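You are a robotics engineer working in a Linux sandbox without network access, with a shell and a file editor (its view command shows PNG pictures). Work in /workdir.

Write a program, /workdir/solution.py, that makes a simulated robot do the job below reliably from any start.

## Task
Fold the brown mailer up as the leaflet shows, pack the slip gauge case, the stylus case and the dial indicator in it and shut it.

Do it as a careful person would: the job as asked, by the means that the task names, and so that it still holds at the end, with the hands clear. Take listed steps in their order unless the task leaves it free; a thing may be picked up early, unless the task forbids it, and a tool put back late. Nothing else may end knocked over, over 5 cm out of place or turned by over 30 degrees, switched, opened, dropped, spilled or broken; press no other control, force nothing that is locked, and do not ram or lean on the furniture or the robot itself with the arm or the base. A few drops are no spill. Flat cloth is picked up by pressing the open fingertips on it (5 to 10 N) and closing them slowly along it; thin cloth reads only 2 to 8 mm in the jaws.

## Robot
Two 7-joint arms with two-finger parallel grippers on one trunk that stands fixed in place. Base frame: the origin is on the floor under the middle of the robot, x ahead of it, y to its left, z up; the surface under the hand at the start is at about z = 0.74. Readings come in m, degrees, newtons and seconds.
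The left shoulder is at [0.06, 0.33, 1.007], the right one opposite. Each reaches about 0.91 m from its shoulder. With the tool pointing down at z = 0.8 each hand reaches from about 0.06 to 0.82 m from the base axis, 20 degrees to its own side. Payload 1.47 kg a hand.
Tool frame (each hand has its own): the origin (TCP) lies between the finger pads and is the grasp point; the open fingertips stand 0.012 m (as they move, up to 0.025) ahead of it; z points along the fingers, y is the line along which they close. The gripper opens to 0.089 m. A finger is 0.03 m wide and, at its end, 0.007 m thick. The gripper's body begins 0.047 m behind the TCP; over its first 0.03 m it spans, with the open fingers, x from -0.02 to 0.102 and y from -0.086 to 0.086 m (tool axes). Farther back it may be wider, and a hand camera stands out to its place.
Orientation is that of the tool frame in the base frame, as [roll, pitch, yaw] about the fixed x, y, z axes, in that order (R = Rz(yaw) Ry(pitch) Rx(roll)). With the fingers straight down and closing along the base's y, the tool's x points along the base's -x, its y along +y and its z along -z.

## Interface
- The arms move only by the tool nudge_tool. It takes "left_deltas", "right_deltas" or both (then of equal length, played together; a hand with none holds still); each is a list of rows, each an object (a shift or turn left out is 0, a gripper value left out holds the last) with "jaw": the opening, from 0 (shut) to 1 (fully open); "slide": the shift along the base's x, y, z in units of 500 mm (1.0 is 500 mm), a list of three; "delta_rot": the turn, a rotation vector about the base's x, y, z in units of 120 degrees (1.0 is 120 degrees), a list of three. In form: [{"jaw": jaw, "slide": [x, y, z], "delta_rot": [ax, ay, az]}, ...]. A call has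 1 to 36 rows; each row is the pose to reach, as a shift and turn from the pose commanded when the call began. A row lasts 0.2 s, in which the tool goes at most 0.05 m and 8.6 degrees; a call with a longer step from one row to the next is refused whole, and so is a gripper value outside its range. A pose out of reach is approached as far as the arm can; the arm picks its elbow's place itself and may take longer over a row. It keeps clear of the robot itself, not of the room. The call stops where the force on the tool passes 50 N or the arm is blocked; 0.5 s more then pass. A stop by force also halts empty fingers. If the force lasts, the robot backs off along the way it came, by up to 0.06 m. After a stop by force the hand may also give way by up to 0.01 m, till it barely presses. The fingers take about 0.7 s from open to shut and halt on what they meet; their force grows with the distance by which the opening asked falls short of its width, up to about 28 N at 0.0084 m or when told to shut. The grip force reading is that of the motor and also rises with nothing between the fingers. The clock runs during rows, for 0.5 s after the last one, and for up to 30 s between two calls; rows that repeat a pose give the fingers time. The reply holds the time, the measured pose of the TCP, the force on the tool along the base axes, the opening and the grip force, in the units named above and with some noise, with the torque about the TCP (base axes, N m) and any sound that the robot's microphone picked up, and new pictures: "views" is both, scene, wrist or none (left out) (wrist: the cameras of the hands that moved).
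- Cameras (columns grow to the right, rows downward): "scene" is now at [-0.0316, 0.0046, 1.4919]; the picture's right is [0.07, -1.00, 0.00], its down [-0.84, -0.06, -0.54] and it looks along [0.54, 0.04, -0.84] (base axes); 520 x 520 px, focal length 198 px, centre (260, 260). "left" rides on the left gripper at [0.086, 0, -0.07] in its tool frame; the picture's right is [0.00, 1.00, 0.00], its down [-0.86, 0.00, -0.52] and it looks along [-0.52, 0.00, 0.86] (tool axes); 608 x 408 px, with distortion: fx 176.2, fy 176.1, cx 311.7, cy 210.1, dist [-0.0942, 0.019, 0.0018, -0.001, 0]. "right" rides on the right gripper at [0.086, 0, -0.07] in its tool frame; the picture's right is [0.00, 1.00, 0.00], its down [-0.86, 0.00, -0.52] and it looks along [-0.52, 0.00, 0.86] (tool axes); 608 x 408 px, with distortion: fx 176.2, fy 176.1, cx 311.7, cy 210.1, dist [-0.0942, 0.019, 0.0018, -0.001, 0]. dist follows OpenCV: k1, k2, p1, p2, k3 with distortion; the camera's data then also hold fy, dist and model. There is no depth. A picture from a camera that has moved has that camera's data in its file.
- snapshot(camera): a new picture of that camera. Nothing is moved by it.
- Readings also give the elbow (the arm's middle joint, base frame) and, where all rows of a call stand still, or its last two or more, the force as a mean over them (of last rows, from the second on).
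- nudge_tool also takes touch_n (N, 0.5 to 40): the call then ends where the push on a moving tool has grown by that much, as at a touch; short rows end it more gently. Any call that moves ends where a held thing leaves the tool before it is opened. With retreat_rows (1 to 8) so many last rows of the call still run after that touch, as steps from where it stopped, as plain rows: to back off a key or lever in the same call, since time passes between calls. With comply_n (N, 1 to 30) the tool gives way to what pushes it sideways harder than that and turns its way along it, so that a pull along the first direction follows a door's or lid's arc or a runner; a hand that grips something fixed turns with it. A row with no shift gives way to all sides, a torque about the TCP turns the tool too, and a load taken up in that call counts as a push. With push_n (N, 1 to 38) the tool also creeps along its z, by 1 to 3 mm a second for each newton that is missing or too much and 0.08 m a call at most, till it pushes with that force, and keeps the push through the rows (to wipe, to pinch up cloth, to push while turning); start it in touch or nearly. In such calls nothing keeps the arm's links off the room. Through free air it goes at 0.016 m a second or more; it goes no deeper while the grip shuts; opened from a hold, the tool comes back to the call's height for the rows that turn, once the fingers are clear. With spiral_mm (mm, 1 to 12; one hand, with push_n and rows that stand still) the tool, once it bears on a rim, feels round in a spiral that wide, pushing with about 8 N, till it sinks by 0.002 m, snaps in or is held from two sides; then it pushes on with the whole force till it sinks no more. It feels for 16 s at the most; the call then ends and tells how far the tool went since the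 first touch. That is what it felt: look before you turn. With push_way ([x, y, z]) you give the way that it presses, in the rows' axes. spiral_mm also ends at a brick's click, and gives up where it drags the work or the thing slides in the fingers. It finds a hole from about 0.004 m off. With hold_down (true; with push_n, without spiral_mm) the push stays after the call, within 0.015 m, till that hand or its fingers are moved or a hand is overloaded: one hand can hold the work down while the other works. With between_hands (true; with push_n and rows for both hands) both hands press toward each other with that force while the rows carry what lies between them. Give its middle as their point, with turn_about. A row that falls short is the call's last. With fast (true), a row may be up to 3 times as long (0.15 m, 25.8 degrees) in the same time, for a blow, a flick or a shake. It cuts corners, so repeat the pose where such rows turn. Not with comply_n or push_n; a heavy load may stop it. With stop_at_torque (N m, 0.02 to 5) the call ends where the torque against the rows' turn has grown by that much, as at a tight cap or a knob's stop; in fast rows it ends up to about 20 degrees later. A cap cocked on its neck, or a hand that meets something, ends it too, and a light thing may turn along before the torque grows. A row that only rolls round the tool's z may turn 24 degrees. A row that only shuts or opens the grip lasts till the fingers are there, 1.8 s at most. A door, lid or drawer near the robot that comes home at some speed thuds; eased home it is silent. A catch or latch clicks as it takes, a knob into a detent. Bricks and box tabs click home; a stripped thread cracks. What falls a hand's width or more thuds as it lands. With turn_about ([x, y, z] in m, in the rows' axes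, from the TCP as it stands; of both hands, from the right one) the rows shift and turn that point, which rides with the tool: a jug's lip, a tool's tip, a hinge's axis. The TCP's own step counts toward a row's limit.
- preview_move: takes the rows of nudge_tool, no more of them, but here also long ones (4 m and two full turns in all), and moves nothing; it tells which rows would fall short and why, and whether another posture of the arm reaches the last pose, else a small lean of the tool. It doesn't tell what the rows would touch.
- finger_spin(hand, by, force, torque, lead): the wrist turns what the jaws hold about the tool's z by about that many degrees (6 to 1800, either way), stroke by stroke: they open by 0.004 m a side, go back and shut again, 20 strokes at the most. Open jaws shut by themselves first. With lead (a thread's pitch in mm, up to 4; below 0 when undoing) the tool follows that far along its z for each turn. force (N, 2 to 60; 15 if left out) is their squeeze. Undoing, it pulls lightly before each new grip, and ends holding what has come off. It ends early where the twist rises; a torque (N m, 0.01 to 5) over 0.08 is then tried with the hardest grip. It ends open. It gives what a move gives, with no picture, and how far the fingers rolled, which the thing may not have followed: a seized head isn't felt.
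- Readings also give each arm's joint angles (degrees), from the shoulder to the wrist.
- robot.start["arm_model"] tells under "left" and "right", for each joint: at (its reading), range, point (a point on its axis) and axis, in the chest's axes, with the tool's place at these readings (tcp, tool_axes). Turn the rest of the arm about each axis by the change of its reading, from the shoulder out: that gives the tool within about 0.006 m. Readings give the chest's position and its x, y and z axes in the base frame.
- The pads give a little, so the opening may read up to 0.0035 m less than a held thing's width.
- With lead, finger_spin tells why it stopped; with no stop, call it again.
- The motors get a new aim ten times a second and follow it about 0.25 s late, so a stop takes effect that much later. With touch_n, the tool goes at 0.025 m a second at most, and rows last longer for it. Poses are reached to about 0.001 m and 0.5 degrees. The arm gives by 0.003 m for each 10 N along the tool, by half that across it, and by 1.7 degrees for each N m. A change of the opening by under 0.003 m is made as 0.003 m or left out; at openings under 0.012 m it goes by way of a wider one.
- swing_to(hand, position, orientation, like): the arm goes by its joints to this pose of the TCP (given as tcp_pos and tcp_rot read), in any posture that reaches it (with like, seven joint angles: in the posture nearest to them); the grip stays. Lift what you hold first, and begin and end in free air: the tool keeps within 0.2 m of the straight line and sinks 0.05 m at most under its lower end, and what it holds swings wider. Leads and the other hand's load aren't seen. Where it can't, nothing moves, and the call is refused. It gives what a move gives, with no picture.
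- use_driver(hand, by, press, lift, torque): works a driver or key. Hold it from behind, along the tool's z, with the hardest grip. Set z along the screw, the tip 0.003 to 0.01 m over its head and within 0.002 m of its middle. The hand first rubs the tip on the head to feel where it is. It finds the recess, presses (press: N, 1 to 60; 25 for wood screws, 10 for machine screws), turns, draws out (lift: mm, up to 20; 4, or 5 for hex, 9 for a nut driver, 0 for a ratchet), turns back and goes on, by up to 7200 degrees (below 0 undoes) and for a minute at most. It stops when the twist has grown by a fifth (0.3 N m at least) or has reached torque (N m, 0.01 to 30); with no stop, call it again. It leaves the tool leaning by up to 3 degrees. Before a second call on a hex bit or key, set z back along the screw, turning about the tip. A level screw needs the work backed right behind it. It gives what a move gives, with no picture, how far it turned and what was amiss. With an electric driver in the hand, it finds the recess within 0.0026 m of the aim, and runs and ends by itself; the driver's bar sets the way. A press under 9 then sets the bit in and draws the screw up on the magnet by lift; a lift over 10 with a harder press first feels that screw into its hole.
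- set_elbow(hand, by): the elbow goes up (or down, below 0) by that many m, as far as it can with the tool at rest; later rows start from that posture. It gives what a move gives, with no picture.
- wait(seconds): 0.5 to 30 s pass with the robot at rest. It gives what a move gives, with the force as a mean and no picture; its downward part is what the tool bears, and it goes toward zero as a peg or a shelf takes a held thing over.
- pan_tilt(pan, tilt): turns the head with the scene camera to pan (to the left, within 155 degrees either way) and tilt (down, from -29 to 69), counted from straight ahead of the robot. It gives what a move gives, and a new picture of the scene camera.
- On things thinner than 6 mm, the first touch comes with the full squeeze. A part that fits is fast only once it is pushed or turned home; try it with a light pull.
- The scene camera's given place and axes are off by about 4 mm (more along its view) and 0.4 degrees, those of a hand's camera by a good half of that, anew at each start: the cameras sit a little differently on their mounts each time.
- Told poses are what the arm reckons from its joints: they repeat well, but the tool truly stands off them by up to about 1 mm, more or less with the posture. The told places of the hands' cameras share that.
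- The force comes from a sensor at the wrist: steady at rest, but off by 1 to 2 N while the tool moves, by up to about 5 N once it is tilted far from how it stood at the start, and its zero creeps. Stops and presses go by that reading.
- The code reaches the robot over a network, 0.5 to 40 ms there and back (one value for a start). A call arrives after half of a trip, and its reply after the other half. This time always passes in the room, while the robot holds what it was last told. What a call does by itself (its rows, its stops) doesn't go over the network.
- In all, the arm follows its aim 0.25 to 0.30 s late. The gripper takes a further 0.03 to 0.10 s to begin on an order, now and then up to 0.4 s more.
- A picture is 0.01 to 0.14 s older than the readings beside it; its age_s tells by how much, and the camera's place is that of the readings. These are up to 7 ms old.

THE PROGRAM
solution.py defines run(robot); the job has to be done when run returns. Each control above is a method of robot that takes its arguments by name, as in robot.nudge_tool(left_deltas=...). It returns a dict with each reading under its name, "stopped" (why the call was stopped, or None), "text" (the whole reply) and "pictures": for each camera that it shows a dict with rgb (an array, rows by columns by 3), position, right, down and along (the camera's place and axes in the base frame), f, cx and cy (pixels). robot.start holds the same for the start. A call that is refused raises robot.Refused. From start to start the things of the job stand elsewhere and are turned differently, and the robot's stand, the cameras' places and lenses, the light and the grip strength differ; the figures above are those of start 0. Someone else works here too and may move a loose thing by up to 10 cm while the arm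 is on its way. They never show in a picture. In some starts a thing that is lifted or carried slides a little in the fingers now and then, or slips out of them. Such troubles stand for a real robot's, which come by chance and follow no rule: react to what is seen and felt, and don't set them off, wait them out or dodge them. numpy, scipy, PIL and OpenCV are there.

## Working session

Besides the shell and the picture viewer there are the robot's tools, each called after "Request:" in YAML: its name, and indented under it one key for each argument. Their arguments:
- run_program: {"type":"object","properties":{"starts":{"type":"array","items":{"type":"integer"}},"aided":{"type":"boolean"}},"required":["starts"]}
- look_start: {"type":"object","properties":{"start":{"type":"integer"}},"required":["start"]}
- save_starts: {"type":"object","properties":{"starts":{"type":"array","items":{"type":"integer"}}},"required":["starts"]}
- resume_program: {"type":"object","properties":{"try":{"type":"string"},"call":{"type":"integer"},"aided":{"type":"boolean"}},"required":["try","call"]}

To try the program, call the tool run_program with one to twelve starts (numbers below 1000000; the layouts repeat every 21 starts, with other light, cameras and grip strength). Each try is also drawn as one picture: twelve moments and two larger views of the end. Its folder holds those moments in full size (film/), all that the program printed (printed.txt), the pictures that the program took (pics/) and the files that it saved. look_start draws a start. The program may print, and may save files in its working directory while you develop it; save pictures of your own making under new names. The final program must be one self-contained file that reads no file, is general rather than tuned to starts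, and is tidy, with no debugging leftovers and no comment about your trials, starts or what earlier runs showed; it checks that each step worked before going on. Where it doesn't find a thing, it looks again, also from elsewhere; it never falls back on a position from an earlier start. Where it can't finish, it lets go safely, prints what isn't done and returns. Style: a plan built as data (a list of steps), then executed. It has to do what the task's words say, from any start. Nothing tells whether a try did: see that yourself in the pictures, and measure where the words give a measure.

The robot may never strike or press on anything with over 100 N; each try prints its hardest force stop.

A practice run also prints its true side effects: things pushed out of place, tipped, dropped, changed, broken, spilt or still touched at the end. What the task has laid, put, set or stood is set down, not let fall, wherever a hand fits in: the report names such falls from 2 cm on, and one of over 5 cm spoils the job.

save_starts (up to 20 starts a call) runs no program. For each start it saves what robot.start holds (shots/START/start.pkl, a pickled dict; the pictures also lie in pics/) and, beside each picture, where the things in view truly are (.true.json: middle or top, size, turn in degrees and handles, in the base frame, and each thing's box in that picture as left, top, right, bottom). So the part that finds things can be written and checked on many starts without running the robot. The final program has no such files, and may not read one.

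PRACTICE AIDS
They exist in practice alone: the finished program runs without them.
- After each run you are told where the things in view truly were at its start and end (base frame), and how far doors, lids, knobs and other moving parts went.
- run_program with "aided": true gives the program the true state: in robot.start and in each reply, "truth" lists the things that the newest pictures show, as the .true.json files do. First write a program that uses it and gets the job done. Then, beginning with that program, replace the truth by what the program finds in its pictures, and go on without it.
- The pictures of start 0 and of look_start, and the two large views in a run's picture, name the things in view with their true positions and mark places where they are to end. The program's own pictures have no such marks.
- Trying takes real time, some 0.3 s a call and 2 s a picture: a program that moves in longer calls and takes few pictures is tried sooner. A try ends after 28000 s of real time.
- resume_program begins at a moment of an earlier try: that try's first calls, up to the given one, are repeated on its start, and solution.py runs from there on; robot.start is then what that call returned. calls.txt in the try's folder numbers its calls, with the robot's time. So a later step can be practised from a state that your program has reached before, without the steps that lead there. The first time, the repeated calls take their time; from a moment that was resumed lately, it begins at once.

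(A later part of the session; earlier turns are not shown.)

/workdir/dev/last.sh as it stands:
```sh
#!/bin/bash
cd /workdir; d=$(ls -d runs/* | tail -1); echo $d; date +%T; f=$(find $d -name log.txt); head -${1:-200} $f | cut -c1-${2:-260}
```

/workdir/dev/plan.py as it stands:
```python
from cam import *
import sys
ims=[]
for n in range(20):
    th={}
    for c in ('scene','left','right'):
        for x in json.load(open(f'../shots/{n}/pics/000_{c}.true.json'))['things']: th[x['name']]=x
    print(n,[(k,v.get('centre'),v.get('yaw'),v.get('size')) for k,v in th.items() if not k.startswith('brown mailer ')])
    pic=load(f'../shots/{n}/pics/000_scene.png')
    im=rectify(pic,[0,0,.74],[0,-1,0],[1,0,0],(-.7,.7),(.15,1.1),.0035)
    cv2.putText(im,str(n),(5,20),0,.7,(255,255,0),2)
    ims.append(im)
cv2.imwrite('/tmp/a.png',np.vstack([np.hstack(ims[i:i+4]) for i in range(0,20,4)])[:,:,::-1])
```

```bash
/workdir/dev/last.sh 300 200
```

```text
runs/041_start10
12:10:29
== 0 find the blank and the things to pack call 0 t0 real 0
SWING left elbow up [  16.  -20.    1.  120.    0.   80. -148.] [  16.2  -19.8    0.6  119.9    0.1   80.  -148.3] 1.6 None
SWING right elbow up [  16.  -20.    1.  120.    0.   80. -148.] [  16.2  -19.9    0.7  120.1    0.3   79.9 -148.5] 3.7 None
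  fit 5 [ 537.5   52.6 -104.8] [0.7 1.  0.2] 435 8
surveyed t5 P(537.5,52.6,-104.8)  B(2.4,1.1,1.0;-0)  
  items {'slip': array([ 396., -309.,  -19.]), 'styl': array([ 559., -334.,   44.]), 'dial': array([401., 361., 288.])}
site [495. -10. -90.] 320 0
== 1 make room and slide the blank to the work place call 6 t5 real 9
  hover dial indicator [401. 361. 288.] [400.2 360.6 291. ] [399. 362. -69.] [ -5. -11.  -1. 154.   1.  37. -78.]
gripped t16 L(-263,-211,1)F(0,0,0)w45 R(294,-43,318)F(-0,0,0)w89 B(2,1,1;-0)  
set t20 L(-346,-223,1)F(0,-0,-0)w45 R(294,-43,318)F(-0,-0,-0)w89 B(2,1,1;-0)  
parked t23 L(-345,-223,72)F(0,0,-0)w51 R(294,-43,318)F(-0,0,0)w89 B(2,1,1;-0)  
  fit 1 [ 536.4   54.9 -104.8] [0.5 0.9 0.2] 334 28
seen t25 P(536.4,54.9,-104.8)  B(4.3,2.8,1.0;-0)  
  items {'slip': array([ 394., -309.,  -19.]), 'styl': array([ 560., -339.,   45.]), 'dial': array([414., 443., 237.])}
  hover stylus case [ 560. -339.   45.] [ 559.3 -339.1   43.5] [ 561. -338.   43.] [  7.  15.  -9. 122.   7.  41. -52.]
gripped t34 L(-152,-109,228)F(0,0,-0)w89 R(375,122,1)F(0,0,0)w30 B(4,3,1;-0)  
set t38 L(-152,-109,228)F(0,0,0)w89 R(507,159,1)F(0,0,0)w30 B(4,3,1;-0)  
parked t41 L(-152,-109,228)F(-0,0,0)w89 R(507,159,72)F(-0,-0,-0)w38 B(4,3,1;-0)  
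  fit 1 [ 536.3   55.4 -104.8] [0.5 0.9 0.2] 325 26
seen t43 P(536.3,55.4,-104.8)  B(4.8,3.0,1.0;-0)  
  items {'slip': array([ 393., -309.,  -19.]), 'styl': array([ 559., -475.,  -55.]), 'dial': array([414., 443., 234.])}
  hover slip gauge case [ 393. -309.  -19.] [ 395.2 -308.4  -18.4] [ 395. -307.  161.] [  -6.  -16.   11.  159.    2.   33. -158.]
gripped t51 L(-152,-108,228)F(-0,0,-0)w89 R(388,-43,1)F(0,0,0)w44 B(5,3,1;-0)  
set t54 L(-152,-108,228)F(-0,0,-0)w89 R(547,14,1)F(0,0,-0)w44 B(5,3,1;-0)  
parked t57 L(-152,-108,228)F(0,0,-0)w89 R(546,14,73)F(0,0,-0)w52 B(5,3,1;-0)  
  fit 1 [ 536.5   54.1 -104.8] [0.5 0.9 0.2] 336 26
seen t59 P(536.5,54.1,-104.8)  B(3.5,2.5,1.0;-0)  
  items {'slip': array([ 411., -481.,  -57.]), 'styl': array([ 560., -475.,  -55.]), 'dial': array([414., 443., 234.])}
stroked t67 L(-16,-56,4)F(-1,1,2)w0q[16,22,11,128,6,28,-139] R(189,49,4)F(-2,-0,4)w0q[0,26,19,122,-1,31,-142] B(99,-19,1;16)  
  fit 1 [490.6 -34.8 -88.8] [0.4 0.7 0.2] 375 108
  fit 5 [490.7 -35.  -88.8] [0.4 0.7 0.2] 370 112
  fit 5 [490.6 -35.  -88.8] [0.4 0.7 0.2] 370 109
  fit 1 [490.8 -34.9 -88.8] [0.4 0.7 0.2] 457 112
seen t70 P(490.8,-34.9,-88.8)  B(3.1,2.2,2.0;-0)  
  items {'slip': array([ 410., -481.,  -58.]), 'styl': array([ 559., -475.,  -55.]), 'dial': array([414., 442., 234.])}
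stroked t78 L(-147,42,4)F(2,-1,5)w0q[10,26,12,121,4,31,-142] R(83,32,3)F(2,-0,5)w0q[4,26,19,123,-1,30,-138] B(-32,10,1;-1)  
  fit 1 [497.4   0.5 -90.2] [0.4 0.7 0.2] 353 86
seen t81 P(497.4,0.5,-90.2)  B(3.5,2.6,2.0;0)  
  items {'slip': array([ 410., -481.,  -57.]), 'styl': array([ 559., -475.,  -55.]), 'dial': array([414., 443., 237.])}
== 2 calibrate the hand cameras call 59 t81 real 100
SWING left elbow up [  16.  -20.    1.  120.    0.   80. -149.] [  16.2  -19.9    0.7  120.1    0.3   79.8 -148.4] 83.3 None
SWING right elbow up [  16.  -20.    1.  120.    0.   80. -148.] [  15.2  -20.1    1.5  120.1    0.5   79.8 -148.4] 85.4 None
  fit 1 [499.1   0.2 -90.2] [0.5 0.7 0.2] 289 36
looked t87 P(499.1,0.2,-90.2)  B(3.2,0.9,2.0;0)  
mounts {'scene': array([0., 0., 0., 0., 0., 0.]), 'left': array([ 0.54,  0.81, -4.88, -0.07, -0.08, -0.02]), 'right': array([ 1.11, -0.39,  3.81, -0.11, -0.18,  0.21])} [500.97  -3.68 -90.4 ]
calibrated t96 P(501.0,-3.7,-90.4)  B(-0.7,-1.0,2.0;0)  
== 3 fold the front wall up call 71 t96 real 117
ready t99 L(-30,-151,51)F(0,-0,0)w0q[29,6,18,138,-3,36,-132] R(-15,42,49)F(0,0,0)w0q[17,44,13,82,15,67,-44] B(-1,-1,2;0)  
push t108 L(-31,-136,0)F(-2,-12,5)w0 R(-16,48,4)F(2,2,20)w0 B(-2,5,1;-1)  
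arc t114 L(-31,-88,61)F(-0,-0,0)w0 R(-16,52,4)F(1,5,21)w0 B(-2,8,1;-1) fw=30 
over t118 L(-30,-44,32)F(-1,-4,4)w0 R(-15,42,4)F(1,6,21)w0 B(-1,-2,1;-1) fw=135 
  astray right [ -2.1  -1.3 -16. ] 0.2 0.4 121.4
  fit 1 [506.2  -2.4 -91.   66.9] [0.5 0.6 0.1 0.5] 560 8
looked t125 P(506.2,-2.4,-91.0) front wall~67 B(0.6,-1.2,2.0;0) fw=67 
== 4 fold the back wall up call 89 t125 real 169
pinched t132 L(-35,-76,36)F(-0,-0,-0)w3q[42,14,5,135,118,-3,-167] R(220,61,150)F(0,-0,0)w0q[-9,12,9,116,34,58,-109] B(1,-0,2;0)  
brought t134 L(-35,-76,36)F(0,0,-0)w3q[50,14,-0,134,127,-4,-172] R(213,68,150)F(0,-0,0)w0q[-9,12,9,116,34,58,-109] B(0,-1,2;0)  
beside t136 L(-35,-75,36)F(0,0,-0)w3q[50,14,-0,134,126,-4,-172] R(170,206,18)F(1,-0,-0)w0q[-18,65,17,70,54,72,-129] B(1,0,2;0)  
under t138 L(-44,-75,49)F(1,2,2)w3 R(100,205,18)F(1,-0,-1)w0 B(-7,1,22;1)t8 lwt=4 rlw=3 
hold t146 L(-29,-8,5)F(-5,-7,22)w0q[37,26,-3,120,18,30,-71] R(100,205,18)F(1,0,-2)w0q[-13,64,20,73,56,65,-128] B(-8,1,1;2) bw=11 lid=6 rlw=13 
eased t150 L(-28,-8,5)F(-4,-5,23)w0 R(100,181,74)F(1,0,0)w0 B(-8,2,1;2) bw=39 
  astray left [ -1.8   0.3 -11. ] 0.7 0.2 150.9
hold t156 L(-187,-10,13)F(-2,-10,29)w0q[11,21,-9,131,67,51,-143] R(101,181,75)F(2,0,0)w0q[-23,68,29,76,63,76,-135] B(-9,-2,2;1) bw=38 
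bent t159 L(-186,-8,12)F(-1,-8,28)w0q[11,21,-9,131,67,51,-144] R(100,-59,91)F(1,2,2)w0q[-40,38,33,134,72,73,-162] B(-8,-4,2;0) lbe=-3 rbe=-3 rlw=9 
  astray left [ -0.7  -0.2 -11.6] 0.6 0.9 174.1
  fit 1 [491.7  -1.5 -89.8  82.2  66.4] [0.6 0.5 0.1 0.6 0.6] 531 45
looked t178 P(491.7,-1.5,-89.8) front wall~66 back wall~82 B(0.5,-1.7,2.0;-0) lid=6 
== 5 fold the right ears in call 115 t178 real 258
pinched t186 L(-35,-77,36)F(-0,0,-0)w3q[48,11,-15,155,-24,-17,-35] R(230,-60,140)F(0,-0,0)w0q[-27,-9,21,142,46,60,-124] B(1,-1,2;-0) bw=79 lid=6 
brought t188 L(-35,-63,39)F(0,-0,0)w3q[-27,24,58,139,-12,17,-52] R(221,-63,140)F(1,-0,0)w0q[-27,-9,21,142,46,60,-124] B(1,0,2;0) bw=75 lid=6 
backed t192 L(-35,-62,39)F(-1,1,0)w3q[-27,24,58,139,-12,17,-52] R(88,-44,34)F(2,-1,-0)w39q[-26,31,28,134,76,57,-160] B(1,1,2;0) bw=75 rfe=110 
squeezed t196 L(-35,-63,39)F(-0,-0,1)w3 R(70,-61,33)F(1,1,0)w7 B(1,0,2;0) bw=74 rfe=172 
backed t204 L(-37,-62,39)F(-5,-1,2)w3q[-28,24,59,139,-11,17,-52] R(92,45,33)F(5,2,-0)w40q[-23,41,26,116,68,58,-147] B(-2,0,2;0) bw=88 lid=5 rbe=102 
squeezed t207 L(-40,-63,39)F(-10,-3,4)w4 R(78,66,34)F(11,4,2)w8 B(-8,1,2;3) bw=90 lid=4 rbe=155 rlw=-11 
  fit 1 [496.9 -10.3 -90.2  77.8] [0.8 1.1 0.4 1.6] 175 75
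  fit 7 [496.9 -10.1 -90.2  78.7] [0.8 1.1 0.4 1.6] 187 69
  fit 5 [ 594.9   11.7 -130.4   81.8] [2.4 1.8 0.9 1.6] 38 202
  fit 5 [667.7  63.8  25.8  82.2] [ 8.9 11.3  4.8  8. ] 1 138
  fit 1 [498.2  -9.2 -90.5  81.5] [1.  1.6 0.5 1.1] 236 19
looked t217 P(498.2,-9.2,-90.5) front wall~88 back wall~81 B(1.8,-3.2,2.0;1)t1 bw=79 fw=88 lid=4 rbe=83 
  merits right front ear [np.int64(217), np.int64(219), np.int64(218), np.int64(226)]
  merits right back ear [np.int64(217), np.int64(184), np.int64(176), np.int64(175)]
== 6 let go of the front wall call 131 t217 real 340
  fit 1 [499.6 -10.2 -90.9  66.8  77.6] [0.5 0.6 0.1 0.5 0.6] 543 63
looked t223 P(499.6,-10.2,-90.9) front wall~67 back wall~78 B(-0.2,-1.6,1.0;-0) rbe=83 
== 7 fold the left ears in call 135 t223 real 349
pinched t231 L(-230,-60,140)F(0,1,-0)w0q[-96,59,98,141,-30,51,-65] R(35,-77,35)F(1,-0,-0)w3q[50,13,-3,136,129,-2,-175] B(-0,-2,2;-0) lid=4 rbe=83 
brought t233 L(-231,-51,140)F(-0,1,-0)w0q[-96,59,98,141,-30,51,-65] R(35,-63,38)F(-0,-0,1)w3q[29,11,5,139,41,23,-93] B(0,-1,1;0) bw=74 lid=4 rbe=83 
backed t237 L(-89,-43,34)F(-1,1,-1)w40q[-74,89,64,139,-35,21,-82] R(35,-63,38)F(1,0,0)w3q[29,11,5,139,41,23,-93] B(1,0,2;0) bw=74 lfe=109 rbe=83 
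STOP stopped in row 14 (left hand): the held thing left the tool; the commanded pose is now the measured one
STOP stopped in row 1 (left hand): the held thing left the tool; the commanded pose is now the measured one
squeezed t242 L(-70,-60,34)F(-0,1,-1)w7 R(36,-63,38)F(1,-0,0)w3 B(1,0,2;0) bw=74 lfe=172 rbe=83 
backed t250 L(-88,44,34)F(-1,3,-1)w40q[-64,92,70,121,-29,30,-83] R(36,-63,38)F(1,-2,0)w3q[29,10,6,139,41,23,-93] B(1,-1,2;0) bw=87 lbe=109 lfe=97 rbe=83 
squeezed t254 L(-72,62,34)F(-3,3,-0)w7 R(37,-63,38)F(3,-2,0)w3 B(2,-1,2;-1) bw=87 lbe=171 lfe=97 llw=-6 lid=-2 rbe=83 
  fit 1 [496.9 -10.7 -90.1  79. ] [0.7 1.  0.4 0.8] 223 1
looked t261 P(496.9,-10.7,-90.1) front wall~88 back wall~79 B(0.3,-1.9,2.0;0) bw=78 fw=88 lfe=97 lid=3 rbe=83 
  merits left front ear [np.int64(222), np.int64(222), np.int64(223), np.int64(223)]
  merits left back ear [np.int64(222), np.int64(184), np.int64(179), np.int64(176)]
== 8 set the walls square call 150 t261 real 422
astride t263 L(-94,6,23)F(0,-0,-0)w30q[-36,53,73,121,-70,58,-105] R(35,-65,38)F(1,-0,1)w3q[29,10,6,139,41,23,-93] B(0,-2,2;0) lfe=97 rbe=83 
stroked t266 L(-93,6,18)F(-1,3,18)w3 R(35,-64,38)F(0,3,-0)w4 B(1,-4,1;-1) bw=82 fw=92 rbe=83 
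pressed t270 L(-93,5,13)F(-2,-1,19)w3 R(35,-65,97)F(1,-0,0)w30 B(1,-4,1;-1) bw=87 lid=3 rbe=83 
relaxed t272 L(-95,2,12)F(0,0,0)w3 R(35,-65,96)F(1,-0,-0)w30 B(0,-6,2;-1) bw=87 lbe=90 lfe=90 lid=3 rbe=83 
  fit 1 [493.1 -10.2 -90.6  87.2] [0.4 0.7 0.2 0.6] 300 30
looked t275 P(493.1,-10.2,-90.6) front wall~91 back wall~87 B(0.8,-2.1,2.0;1) bw=87 fw=92 lbe=90 lfe=90 lid=3 
== 9 roll the right wall over its ears call 159 t276 real 447
SWING right elbow out [ -97.   69.  121.  131.  -23.   70. -141.] [ -95.3   70.7  121.5  130.9  -25.6   71.4 -138.6] 280.5 None
beside t283 L(-95,6,12)F(-0,-0,0)w3q[-36,46,70,131,-91,49,-84] R(250,-24,8)F(1,-0,0)w0q[-90,80,75,134,-54,50,-157] B(0,-2,2;0) lbe=90 lfe=90 
level t286 L(-95,6,13)F(-0,-0,-0)w3 R(215,-25,20)F(1,-0,-0)w0 B(0,-2,3;0)t1 lbe=90 lfe=90 riw=7 row=13 rwt=8 
risen t289 L(-95,6,13)F(-0,0,1)w3q[-36,46,70,131,-90,48,-84] R(106,-25,111)F(2,-1,0)w0q[-81,89,81,138,-46,39,-151] B(1,-2,2;0) lbe=90 lfe=90 rbe=89 riw=6 row=84 rwt=6 
roll110 t294 L(-95,6,13)F(-1,0,2)w3 R(78,-24,42)F(1,-0,3)w54 B(0,-2,1;0) rbe=90 riw=41 row=90 rwt=69 
deep t297 L(-94,6,13)F(-1,-0,3)w3q[-36,46,70,131,-90,48,-84] R(84,-25,11)F(2,-0,1)w44q[-28,47,67,119,-58,62,-108] B(0,-2,1;0) rbe=89 riw=86 row=89 rwt=68 
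closed t302 L(-94,6,13)F(-1,-0,4)w3 R(96,-25,9)F(1,0,0)w10 B(1,-2,4;0)t1 lbe=90 lfe=90 rbe=90 rfe=90 riw=118 row=90 rwt=62 
== 10 click the right tabs home call 169 t302 real 494
STOP stopped in row 3 (right hand): the held thing left the tool; the commanded pose is now the measured one
pressed t308 L(-95,6,13)F(0,1,0)w3 R(92,-19,67)F(1,-4,22)w0 B(1,-1,1;1) lbe=90 lfe=90 rbe=88 rfe=89 riw=83 row=33 rwt=43 
  astray right [ -0.9  -2.9 -11.5] 0.2 0.4 308.8
pressed t312 L(-95,6,13)F(0,1,0)w3 R(91,16,58)F(4,-9,30)w0 B(1,0,1;1) lbe=90 lfe=89 rbe=87 rfe=89 riw=83 row=28 rwt=44 
  astray right [ -1.3  -3.6 -14.8] 0.4 0.9 312.8
pressed t316 L(-95,5,13)F(0,0,0)w3 R(92,-28,62)F(4,-6,32)w0 B(1,-1,2;0) lbe=90 lfe=90 rbe=79 rfe=101 riw=64 row=27 rwt=37 
  astray right [ -2.3  -3.3 -14.9] 0.5 0.5 316.9
FAILED Traceback (most recent call last):
  File "solution.py", line 1410, in run
    step(job, *arguments)
    ~~~~^^^^^^^^^^^^^^^^^
  File "solution.py", line 1163, in seat_tabs
    raise Trouble(f'the tabs of the {hand} wall do not click home')
<run_path>.Trouble: the tabs of the right wall do not click home

failed t317 L(-94,6,13)F(-0,0,0)w3q[-36,45,70,131,-90,48,-84] R(95,-30,82)F(0,-0,-0)w0q[-45,40,81,124,-48,59,-117] B(1,-1,2;0) lbe=90 lfe=90 rbe=79 rfe=89 riw=64 row=28 rwt=37 
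END real 530
```

```bash
cd /workdir; grep -n "def roll_side" -A75 dev/job.py | cut -c1-220; grep -h -i "closed\|deep\|roll110\|pressed\|click" runs/03[0-7]*/log.txt | cut -c1-260 | tail -40
```

```text
164:    def roll_side(self, hand, y=-25):
165-        s, holder = SIDE[hand], OTHER[hand]
166-        pose = lambda *k: self.side_pose(hand, *k, y)
167-
168-        def rising(a, r=116):
169-            return pose(HALF_X + r * cos(a) + 7 * sin(a), MID + r * sin(a) - 7 * cos(a), np.interp(a, (6, 25), (42, 60)), 0)
170-
171-        def rolling(a, opening=None):
172-            d = np.interp(a, (110, 150), (38, 47))
173-            x, r = (HALF_X, d + 6.7) if a < 90 else (91.6, d)
174-            x, z = x - r * sin(a) + MID * cos(a), MID + WALL + r * cos(a) + MID * sin(a)
175-            lean = np.interp(a, (0, 90, 130, 155), (60, 45, 20, -3))
176-            return pose(x, z, lean, max(np.interp(a, (0, 60, 70), (60, 66, 0)), (100.3 - x) / cos(lean)) if opening is None else opening)
177-
178-        def closing(x, z, lean):
179-            return pose(x, z, lean, (100.3 - 38 * sin(lean) - x) / cos(lean))
180-        self.arms.prepare(hand, [pose(255, 70, 40, 0), pose(222, 6, 40, 0), rising(45), rolling(0), rolling(90), rolling(155), closing(61, 8, -8)])
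181-        self.go(hand, pose(255, 70, 40, 0), pose(250, 8, 40, 0)); st(self, 'beside', True)
182-        level = (*self.arms.goal[holder], None)
183-        self.go(holder, self.tilted(holder, 9), views='wrist'); st(self, 'rolled')
184-        self.go(hand, pose(218, 6, 40, 0), pose(214, 20, 42, 0)); st(self, 'under')
185-        self.go(holder, level); st(self, 'level')
186-        self.go(hand, *[rising(a) for a in np.linspace(14, 50, 5)], *[rising(a, r) for a, r in ramp((50, 116), (5, 90, 110))]); st(self, 'risen', True)
187-        self.go(hand, *[rolling(0, opening=w) for w in (10, 20, 30, 40, 50, 60)], *[rolling(a) for a in np.linspace(10, 110, 15)], loose=True); st(self, 'roll110')
188-        self.go(hand, *[rolling(a) for a in np.linspace(117, 155, 7)], closing(66, 17, -5), closing(61, 8, -8), loose=True); st(self, 'deep', True)
189-        self.go(hand, *[closing(*k) for k in ramp((61, 8, -8), (4, 73, 8.5, -8), (6, 83, 9.5, -5), (4, 91, 10, 0))], loose=True); st(self, 'closed')
190-        self.go(hand, (None, None, 0), (None, None, 0), loose=True); st(self, 'squeezed')
191-
192-    def seat_tabs(self, hand):
193-        s = SIDE[hand]
194-        R = aim([0, 0, -1], [0, -1, 0])
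195-        self.go(hand, (None, None, 26), (None, None, 26), self.at([s * 95, -20, 85], R, 26), self.at([s * 95, -20, 85], R), (None, None, 0), self.at([s * 95, -20, 72], R)); st(self, 'above')
196-        self.press(hand, 24, rows=6); st(self, 'pressed')
197-        self.unhold(hand, 30); st(self, 'off'); print('clicks', self.arms.clicks)
198-
199-    def take_side(self, hand):
200-        self.go(hand, self.side_pose(hand, 82, 85, 0, 26), self.side_pose(hand, 82, 35, 0, 26), (None, None, 0)); st(self, 'side held', True)
201-
202-    def ear_pinch(self, hand, angle, opening, lift=0, roll=0):
203-        s = SIDE[hand]
204-        on = about([s * HALF_X, 0, 0], [0, s, 0], roll) @ about([0, HALF_Y, MID], [1, 0, 0], angle - 90)
205-        R = from_front(18)
206-        return self.at(np.array([s * 95, 3, 12]) - R[:, 2] * lift, R, opening, on)
207-
208-    def take_ears(self, hand, rest=76):
209-        self.arms.prepare(hand, [self.ear_pinch(hand, rest, 30, 110), self.ear_pinch(hand, rest, 30), self.ear_pinch(hand, 90, 0)])
210-        self.go(hand, self.ear_pinch(hand, rest, 30, 90), self.ear_pinch(hand, rest, 30), views='both'); st(self, 'astride', True)
211-        self.go(hand, self.ear_pinch(hand, rest, 1.5), self.ear_pinch(hand, rest, 1.5)); st(self, 'light'); print(self.arms.last[hand + '_gripper_force'])
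212-        self.go(hand, *[self.ear_pinch(hand, a, 1.5) for a in np.linspace(rest, 94, 6)[1:]]); st(self, 'stroked')
213-        self.go(hand, self.ear_pinch(hand, 91, 0)); st(self, 'gripped'); print(self.arms.last[hand + '_gripper_force'])
214-
215-    def tilted(self, hand, angle):
216-        s = SIDE[hand]
217-        T = about(self.o + self.M @ [s * HALF_X, 0, 0], self.M @ [0, s, 0], angle)
218-        p, R = self.arms.goal[hand]
219-        return carry(T, p), T[:3, :3] @ R, None
220-
221-    def ease_walls(self, hand, by=5):
222-        other = OTHER[hand]
223-        s = SIDE[other]
224-        R = aim([-s * sin(20), sin(12), -1], [0, -1, 0])
225-        self.arms.prepare(other, [self.at([s * 40, -30, 130], R), self.at([0, 0, 5], R)] + [self.side_pose(other, *k) for k in ((100, 100, 30, 0), (255, 70, 40, 0), (222, 6, 40, 0), (105, 110, 60, 0), (90, 28, 0, 10)
226-        self.go(other, self.at([s * 20, -10, 110], R))
227-        self.hold_floor(other, (0, 0), R, 30); st(self, 'hold', True)
228-        z = self.tip(hand)[2]
229-        for k in range(6):
230-            self.go(hand, self.shifted(hand, [0, 0, 2])); st(self, f'up{self.tip(hand)[2] - z:.1f}')
231-            if self.tip(hand)[2] - z > by:
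232-                break
233-        self.unhold(other, 110); st(self, 'eased')
234-
235-    def side_pose(self, hand, x, z, lean, opening, y=-25):
236-        s = SIDE[hand]
237-        R = aim([-s * sin(lean), 0, -cos(lean)], [0, -1, 0])
238-        return self.at([s * (x + opening / 2 * cos(lean)), y, z - opening / 2 * sin(lean)], R, opening)
239-
roll110 t234 L(-77.5,-24.7,40.7) F(0.3,0.6,1.4) w53 R(94.6,-24.8,34.9) F(-0.4,0.2,0.0) w10 B(-1,-0,2) y-90 t0 bw~89 fw=90 lbe=90 lfe=90 liw=9 low=90 lwt=97 riw=87 row=90 rwt=93 
deep t237 L(-83.1,-24.9,12.4) F(-0.8,-0.6,3.8) w46 q[-24,45,64,117,-56,61,-110] R(94.8,-24.7,34.8) F(0.3,0.3,0.0) w10 q[-34,41,69,122,-51,52,-116] B(-0,-0,2) y-90 t0 bw=89 fw=90 lbe=90 lfe=90 liw=53 low=90 lwt=100 riw=87 row=90 rwt=93 
closed t240 L(-95.1,-24.7,10.9) F(0.5,-0.8,4.9) w11 R(95.0,-24.8,35.0) F(0.2,0.2,0.1) w10 B(-0,-0,2) y-90 t0 bw=89 fw=90 lbe=90 lfe=90 liw=109 low=90 lwt=70 riw=87 row=90 rwt=93 
pressed t246 L(-92.8,-20.0,67.1) F(-5.9,-6.9,23.8) w0 R(95.2,-25.0,34.6) F(1.3,1.1,0.0) w10 B(-0,-0,2) y-90 t0 bw~89 fw=90 lbe=90 lfe=90 liw=86 low=90 lwt=94 riw=87 row=90 rwt=93 heard: click, click
clicks 2
roll110 t238 L(-77.7,-24.7,40.3) F(-0.4,0.3,1.3) w54 R(94.3,-24.7,35.2) F(0.9,-0.0,0.2) w10 B(-1,1,2) y-90 t0 bw~89 fw=90 lbe=90 lfe=90 liw=9 low=90 lwt=97 rfe=90 riw=87 row=90 rwt=94 
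deep t240 L(-83.5,-24.3,12.2) F(-1.3,-0.3,4.0) w45 q[-30,58,74,115,-67,72,-105] R(94.9,-24.6,35.1) F(0.4,-0.0,0.1) w10 q[-34,41,69,122,-50,53,-116] B(-0,-0,1) y-90 t0 bw~88 fw=90 lbe=90 lfe=90 liw=53 low=90 lwt=99 rfe=90 riw=87 row=90 rwt=94 
closed t244 L(-94.8,-24.4,11.2) F(2.2,-0.5,4.0) w13 R(94.5,-24.7,35.1) F(-1.3,0.0,0.1) w10 B(-1,-0,2) y-90 t0 bw~88 fw=90 lbe=90 lfe=90 liw=107 low=90 lwt=70 rfe=90 riw=87 row=90 rwt=94 
pressed t249 L(-92.8,-19.8,66.9) F(-5.3,-6.5,24.2) w0 R(95.0,-24.7,35.1) F(0.5,1.0,0.0) w10 B(-0,-0,1) y-90 t0 bw~88 fw=90 lbe=90 lfe=90 liw=86 low=90 lwt=94 rfe=90 riw=87 row=90 rwt=94 heard: click, click
clicks 2
pressed t321 L(0.1,-40.5,21.5) F(0.3,-0.5,1.3) w0 R(95.0,9.6,45.4) F(0.9,-0.2,0.2) w0 B(-12,66,2) y-86 t0 bw=91 fw=91 lfe=90 liw=84 low=90 lwt=95 lid=60 riw=84 rlw=-5 rwt=95 tf=69 
pressed t324 L(-25.1,-59.9,30.6) F(0.6,0.2,2.0) w46 R(93.4,10.1,51.9) F(0.2,-1.3,0.1) w6 B(-20,181,104) y-78 t111 bw=91 liw=86 llw=86 low=90 lwt=93 lid=33 riw=87 rlw=86 row=90 rwt=92 tf=-54 
pressed t312 L(-51.9,7.6,210.6) F(-0.1,0.5,0.2) w70 R(93.9,9.4,53.5) F(1.1,-0.7,2.1) w8 B(20,196,88) y-86 t100 bw=91 fw=90 lbe=90 llw=87 lwt=93 lid=35 riw=87 rlw=87 row=90 rwt=92 tf=-46 left hand out of reach, approached as far as the arm can: row 3 (row 3: jo
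pressed t319 L(-24.7,-44.0,60.1) F(0.1,2.1,5.2) w73 R(94.4,10.7,60.7) F(3.2,-2.6,14.1) w10 B(6,88,2) y-77 t0 bw=91 fw=90 liw=87 llw=89 low=90 lwt=93 lid=88 riw=87 rlw=89 row=90 rwt=92 tf=9 
pressed t323 L(-25.6,-41.3,73.9) F(-1.6,5.0,9.3) w72 R(94.7,12.6,71.4) F(2.0,-0.4,13.9) w0 B(2,7,1) y-90 t0 bw~131 fw=90 liw=86 llw=89 low=90 lwt=93 lid=87 riw=87 rlw=89 row=90 rwt=92 tf=43 
pressed t323 L(-24.9,-39.0,68.0) F(-1.3,4.3,8.9) w72 R(94.1,12.2,71.7) F(1.4,-0.4,14.2) w0 B(2,10,1) y-91 t0 bw~133 fw=89 lfe=90 liw=87 llw=89 lwt=93 lid=91 riw=87 rlw=88 row=90 rwt=93 tf=89 
```

View /workdir/runs/041_start10/film.png

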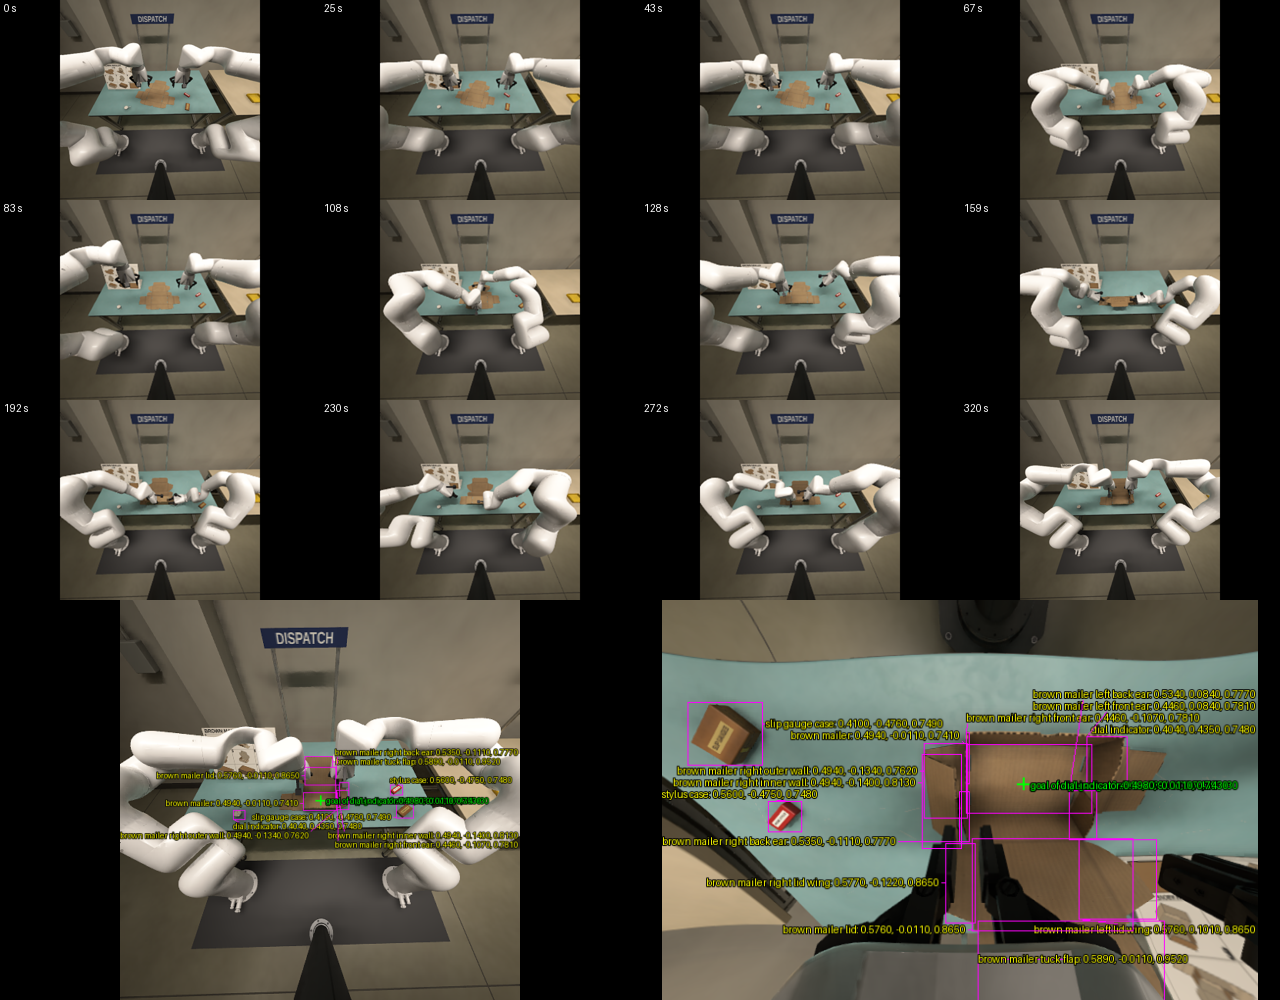

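```bash
cd /workdir; grep -l "^stroked" runs/0[23]*/log.txt | tail -4; for f in $(grep -l "^stroked" runs/0[23]*/log.txt | tail -3); do echo $f; grep -A14 "^astride" $f | grep -v "^[0-9 ]" | cut -c1-250 | head -16; done; grep -n "def square_up" -A22 dev/job.py dev/plan.py | cut -c1-200
```

```text
runs/021_start10/log.txt
runs/021_start10/log.txt
astride t160 L(-95.8,7.2,25.5) F(-0.1,0.1,0.1) w30 q[22,22,5,122,-7,34,-147] R(35.1,-63.0,38.6) F(0.5,-0.2,0.2) w3 q[47,14,-13,134,44,26,-94] B(0,0,2) y-90 t0 bw=77 fw=88 lbe=93 lfe=94 rbe=92 rfe=93 
light t161 L(-94.7,7.2,26.0) F(-0.8,-0.1,-0.1) w3 R(35.2,-63.0,38.6) F(0.5,-0.2,0.3) w3 B(0,0,2) y-90 t0 bw=77 fw=88 lbe=91 lfe=91 rbe=92 rfe=93 
stroked t163 L(-92.1,8.8,21.5) F(-2.3,0.5,19.0) w3 R(35.4,-61.7,38.4) F(-0.1,3.2,-0.9) w4 B(1,-2,1) y-91 t0 bw=79 fw=92 lbe=92 lfe=92 rbe=92 rfe=93 
gripped t163 L(-92.6,6.3,14.4) F(-0.5,4.5,21.5) w3 R(35.5,-62.3,38.4) F(0.2,2.6,0.4) w4 B(1,-2,1) y-91 t0 bw=83 fw=92 lbe=91 lfe=92 rbe=92 rfe=93 
let go t166 L(-93.3,4.4,9.7) F(1.3,5.1,14.9) w3 R(35.4,-65.2,91.4) F(0.7,-0.3,-0.1) w30 B(1,-3,1) y-91 t0 bw=88 fw=92 lbe=91 lfe=91 rbe=92 rfe=93 
end t167 L(-93.3,4.3,9.4) F(1.6,4.9,14.8) w3 R(35.2,-64.8,91.5) F(0.5,-0.1,0.0) w30 B(1,-3,1) y-91 t0 bw=88 fw=92 lbe=91 lfe=91 rbe=92 rfe=93 
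```

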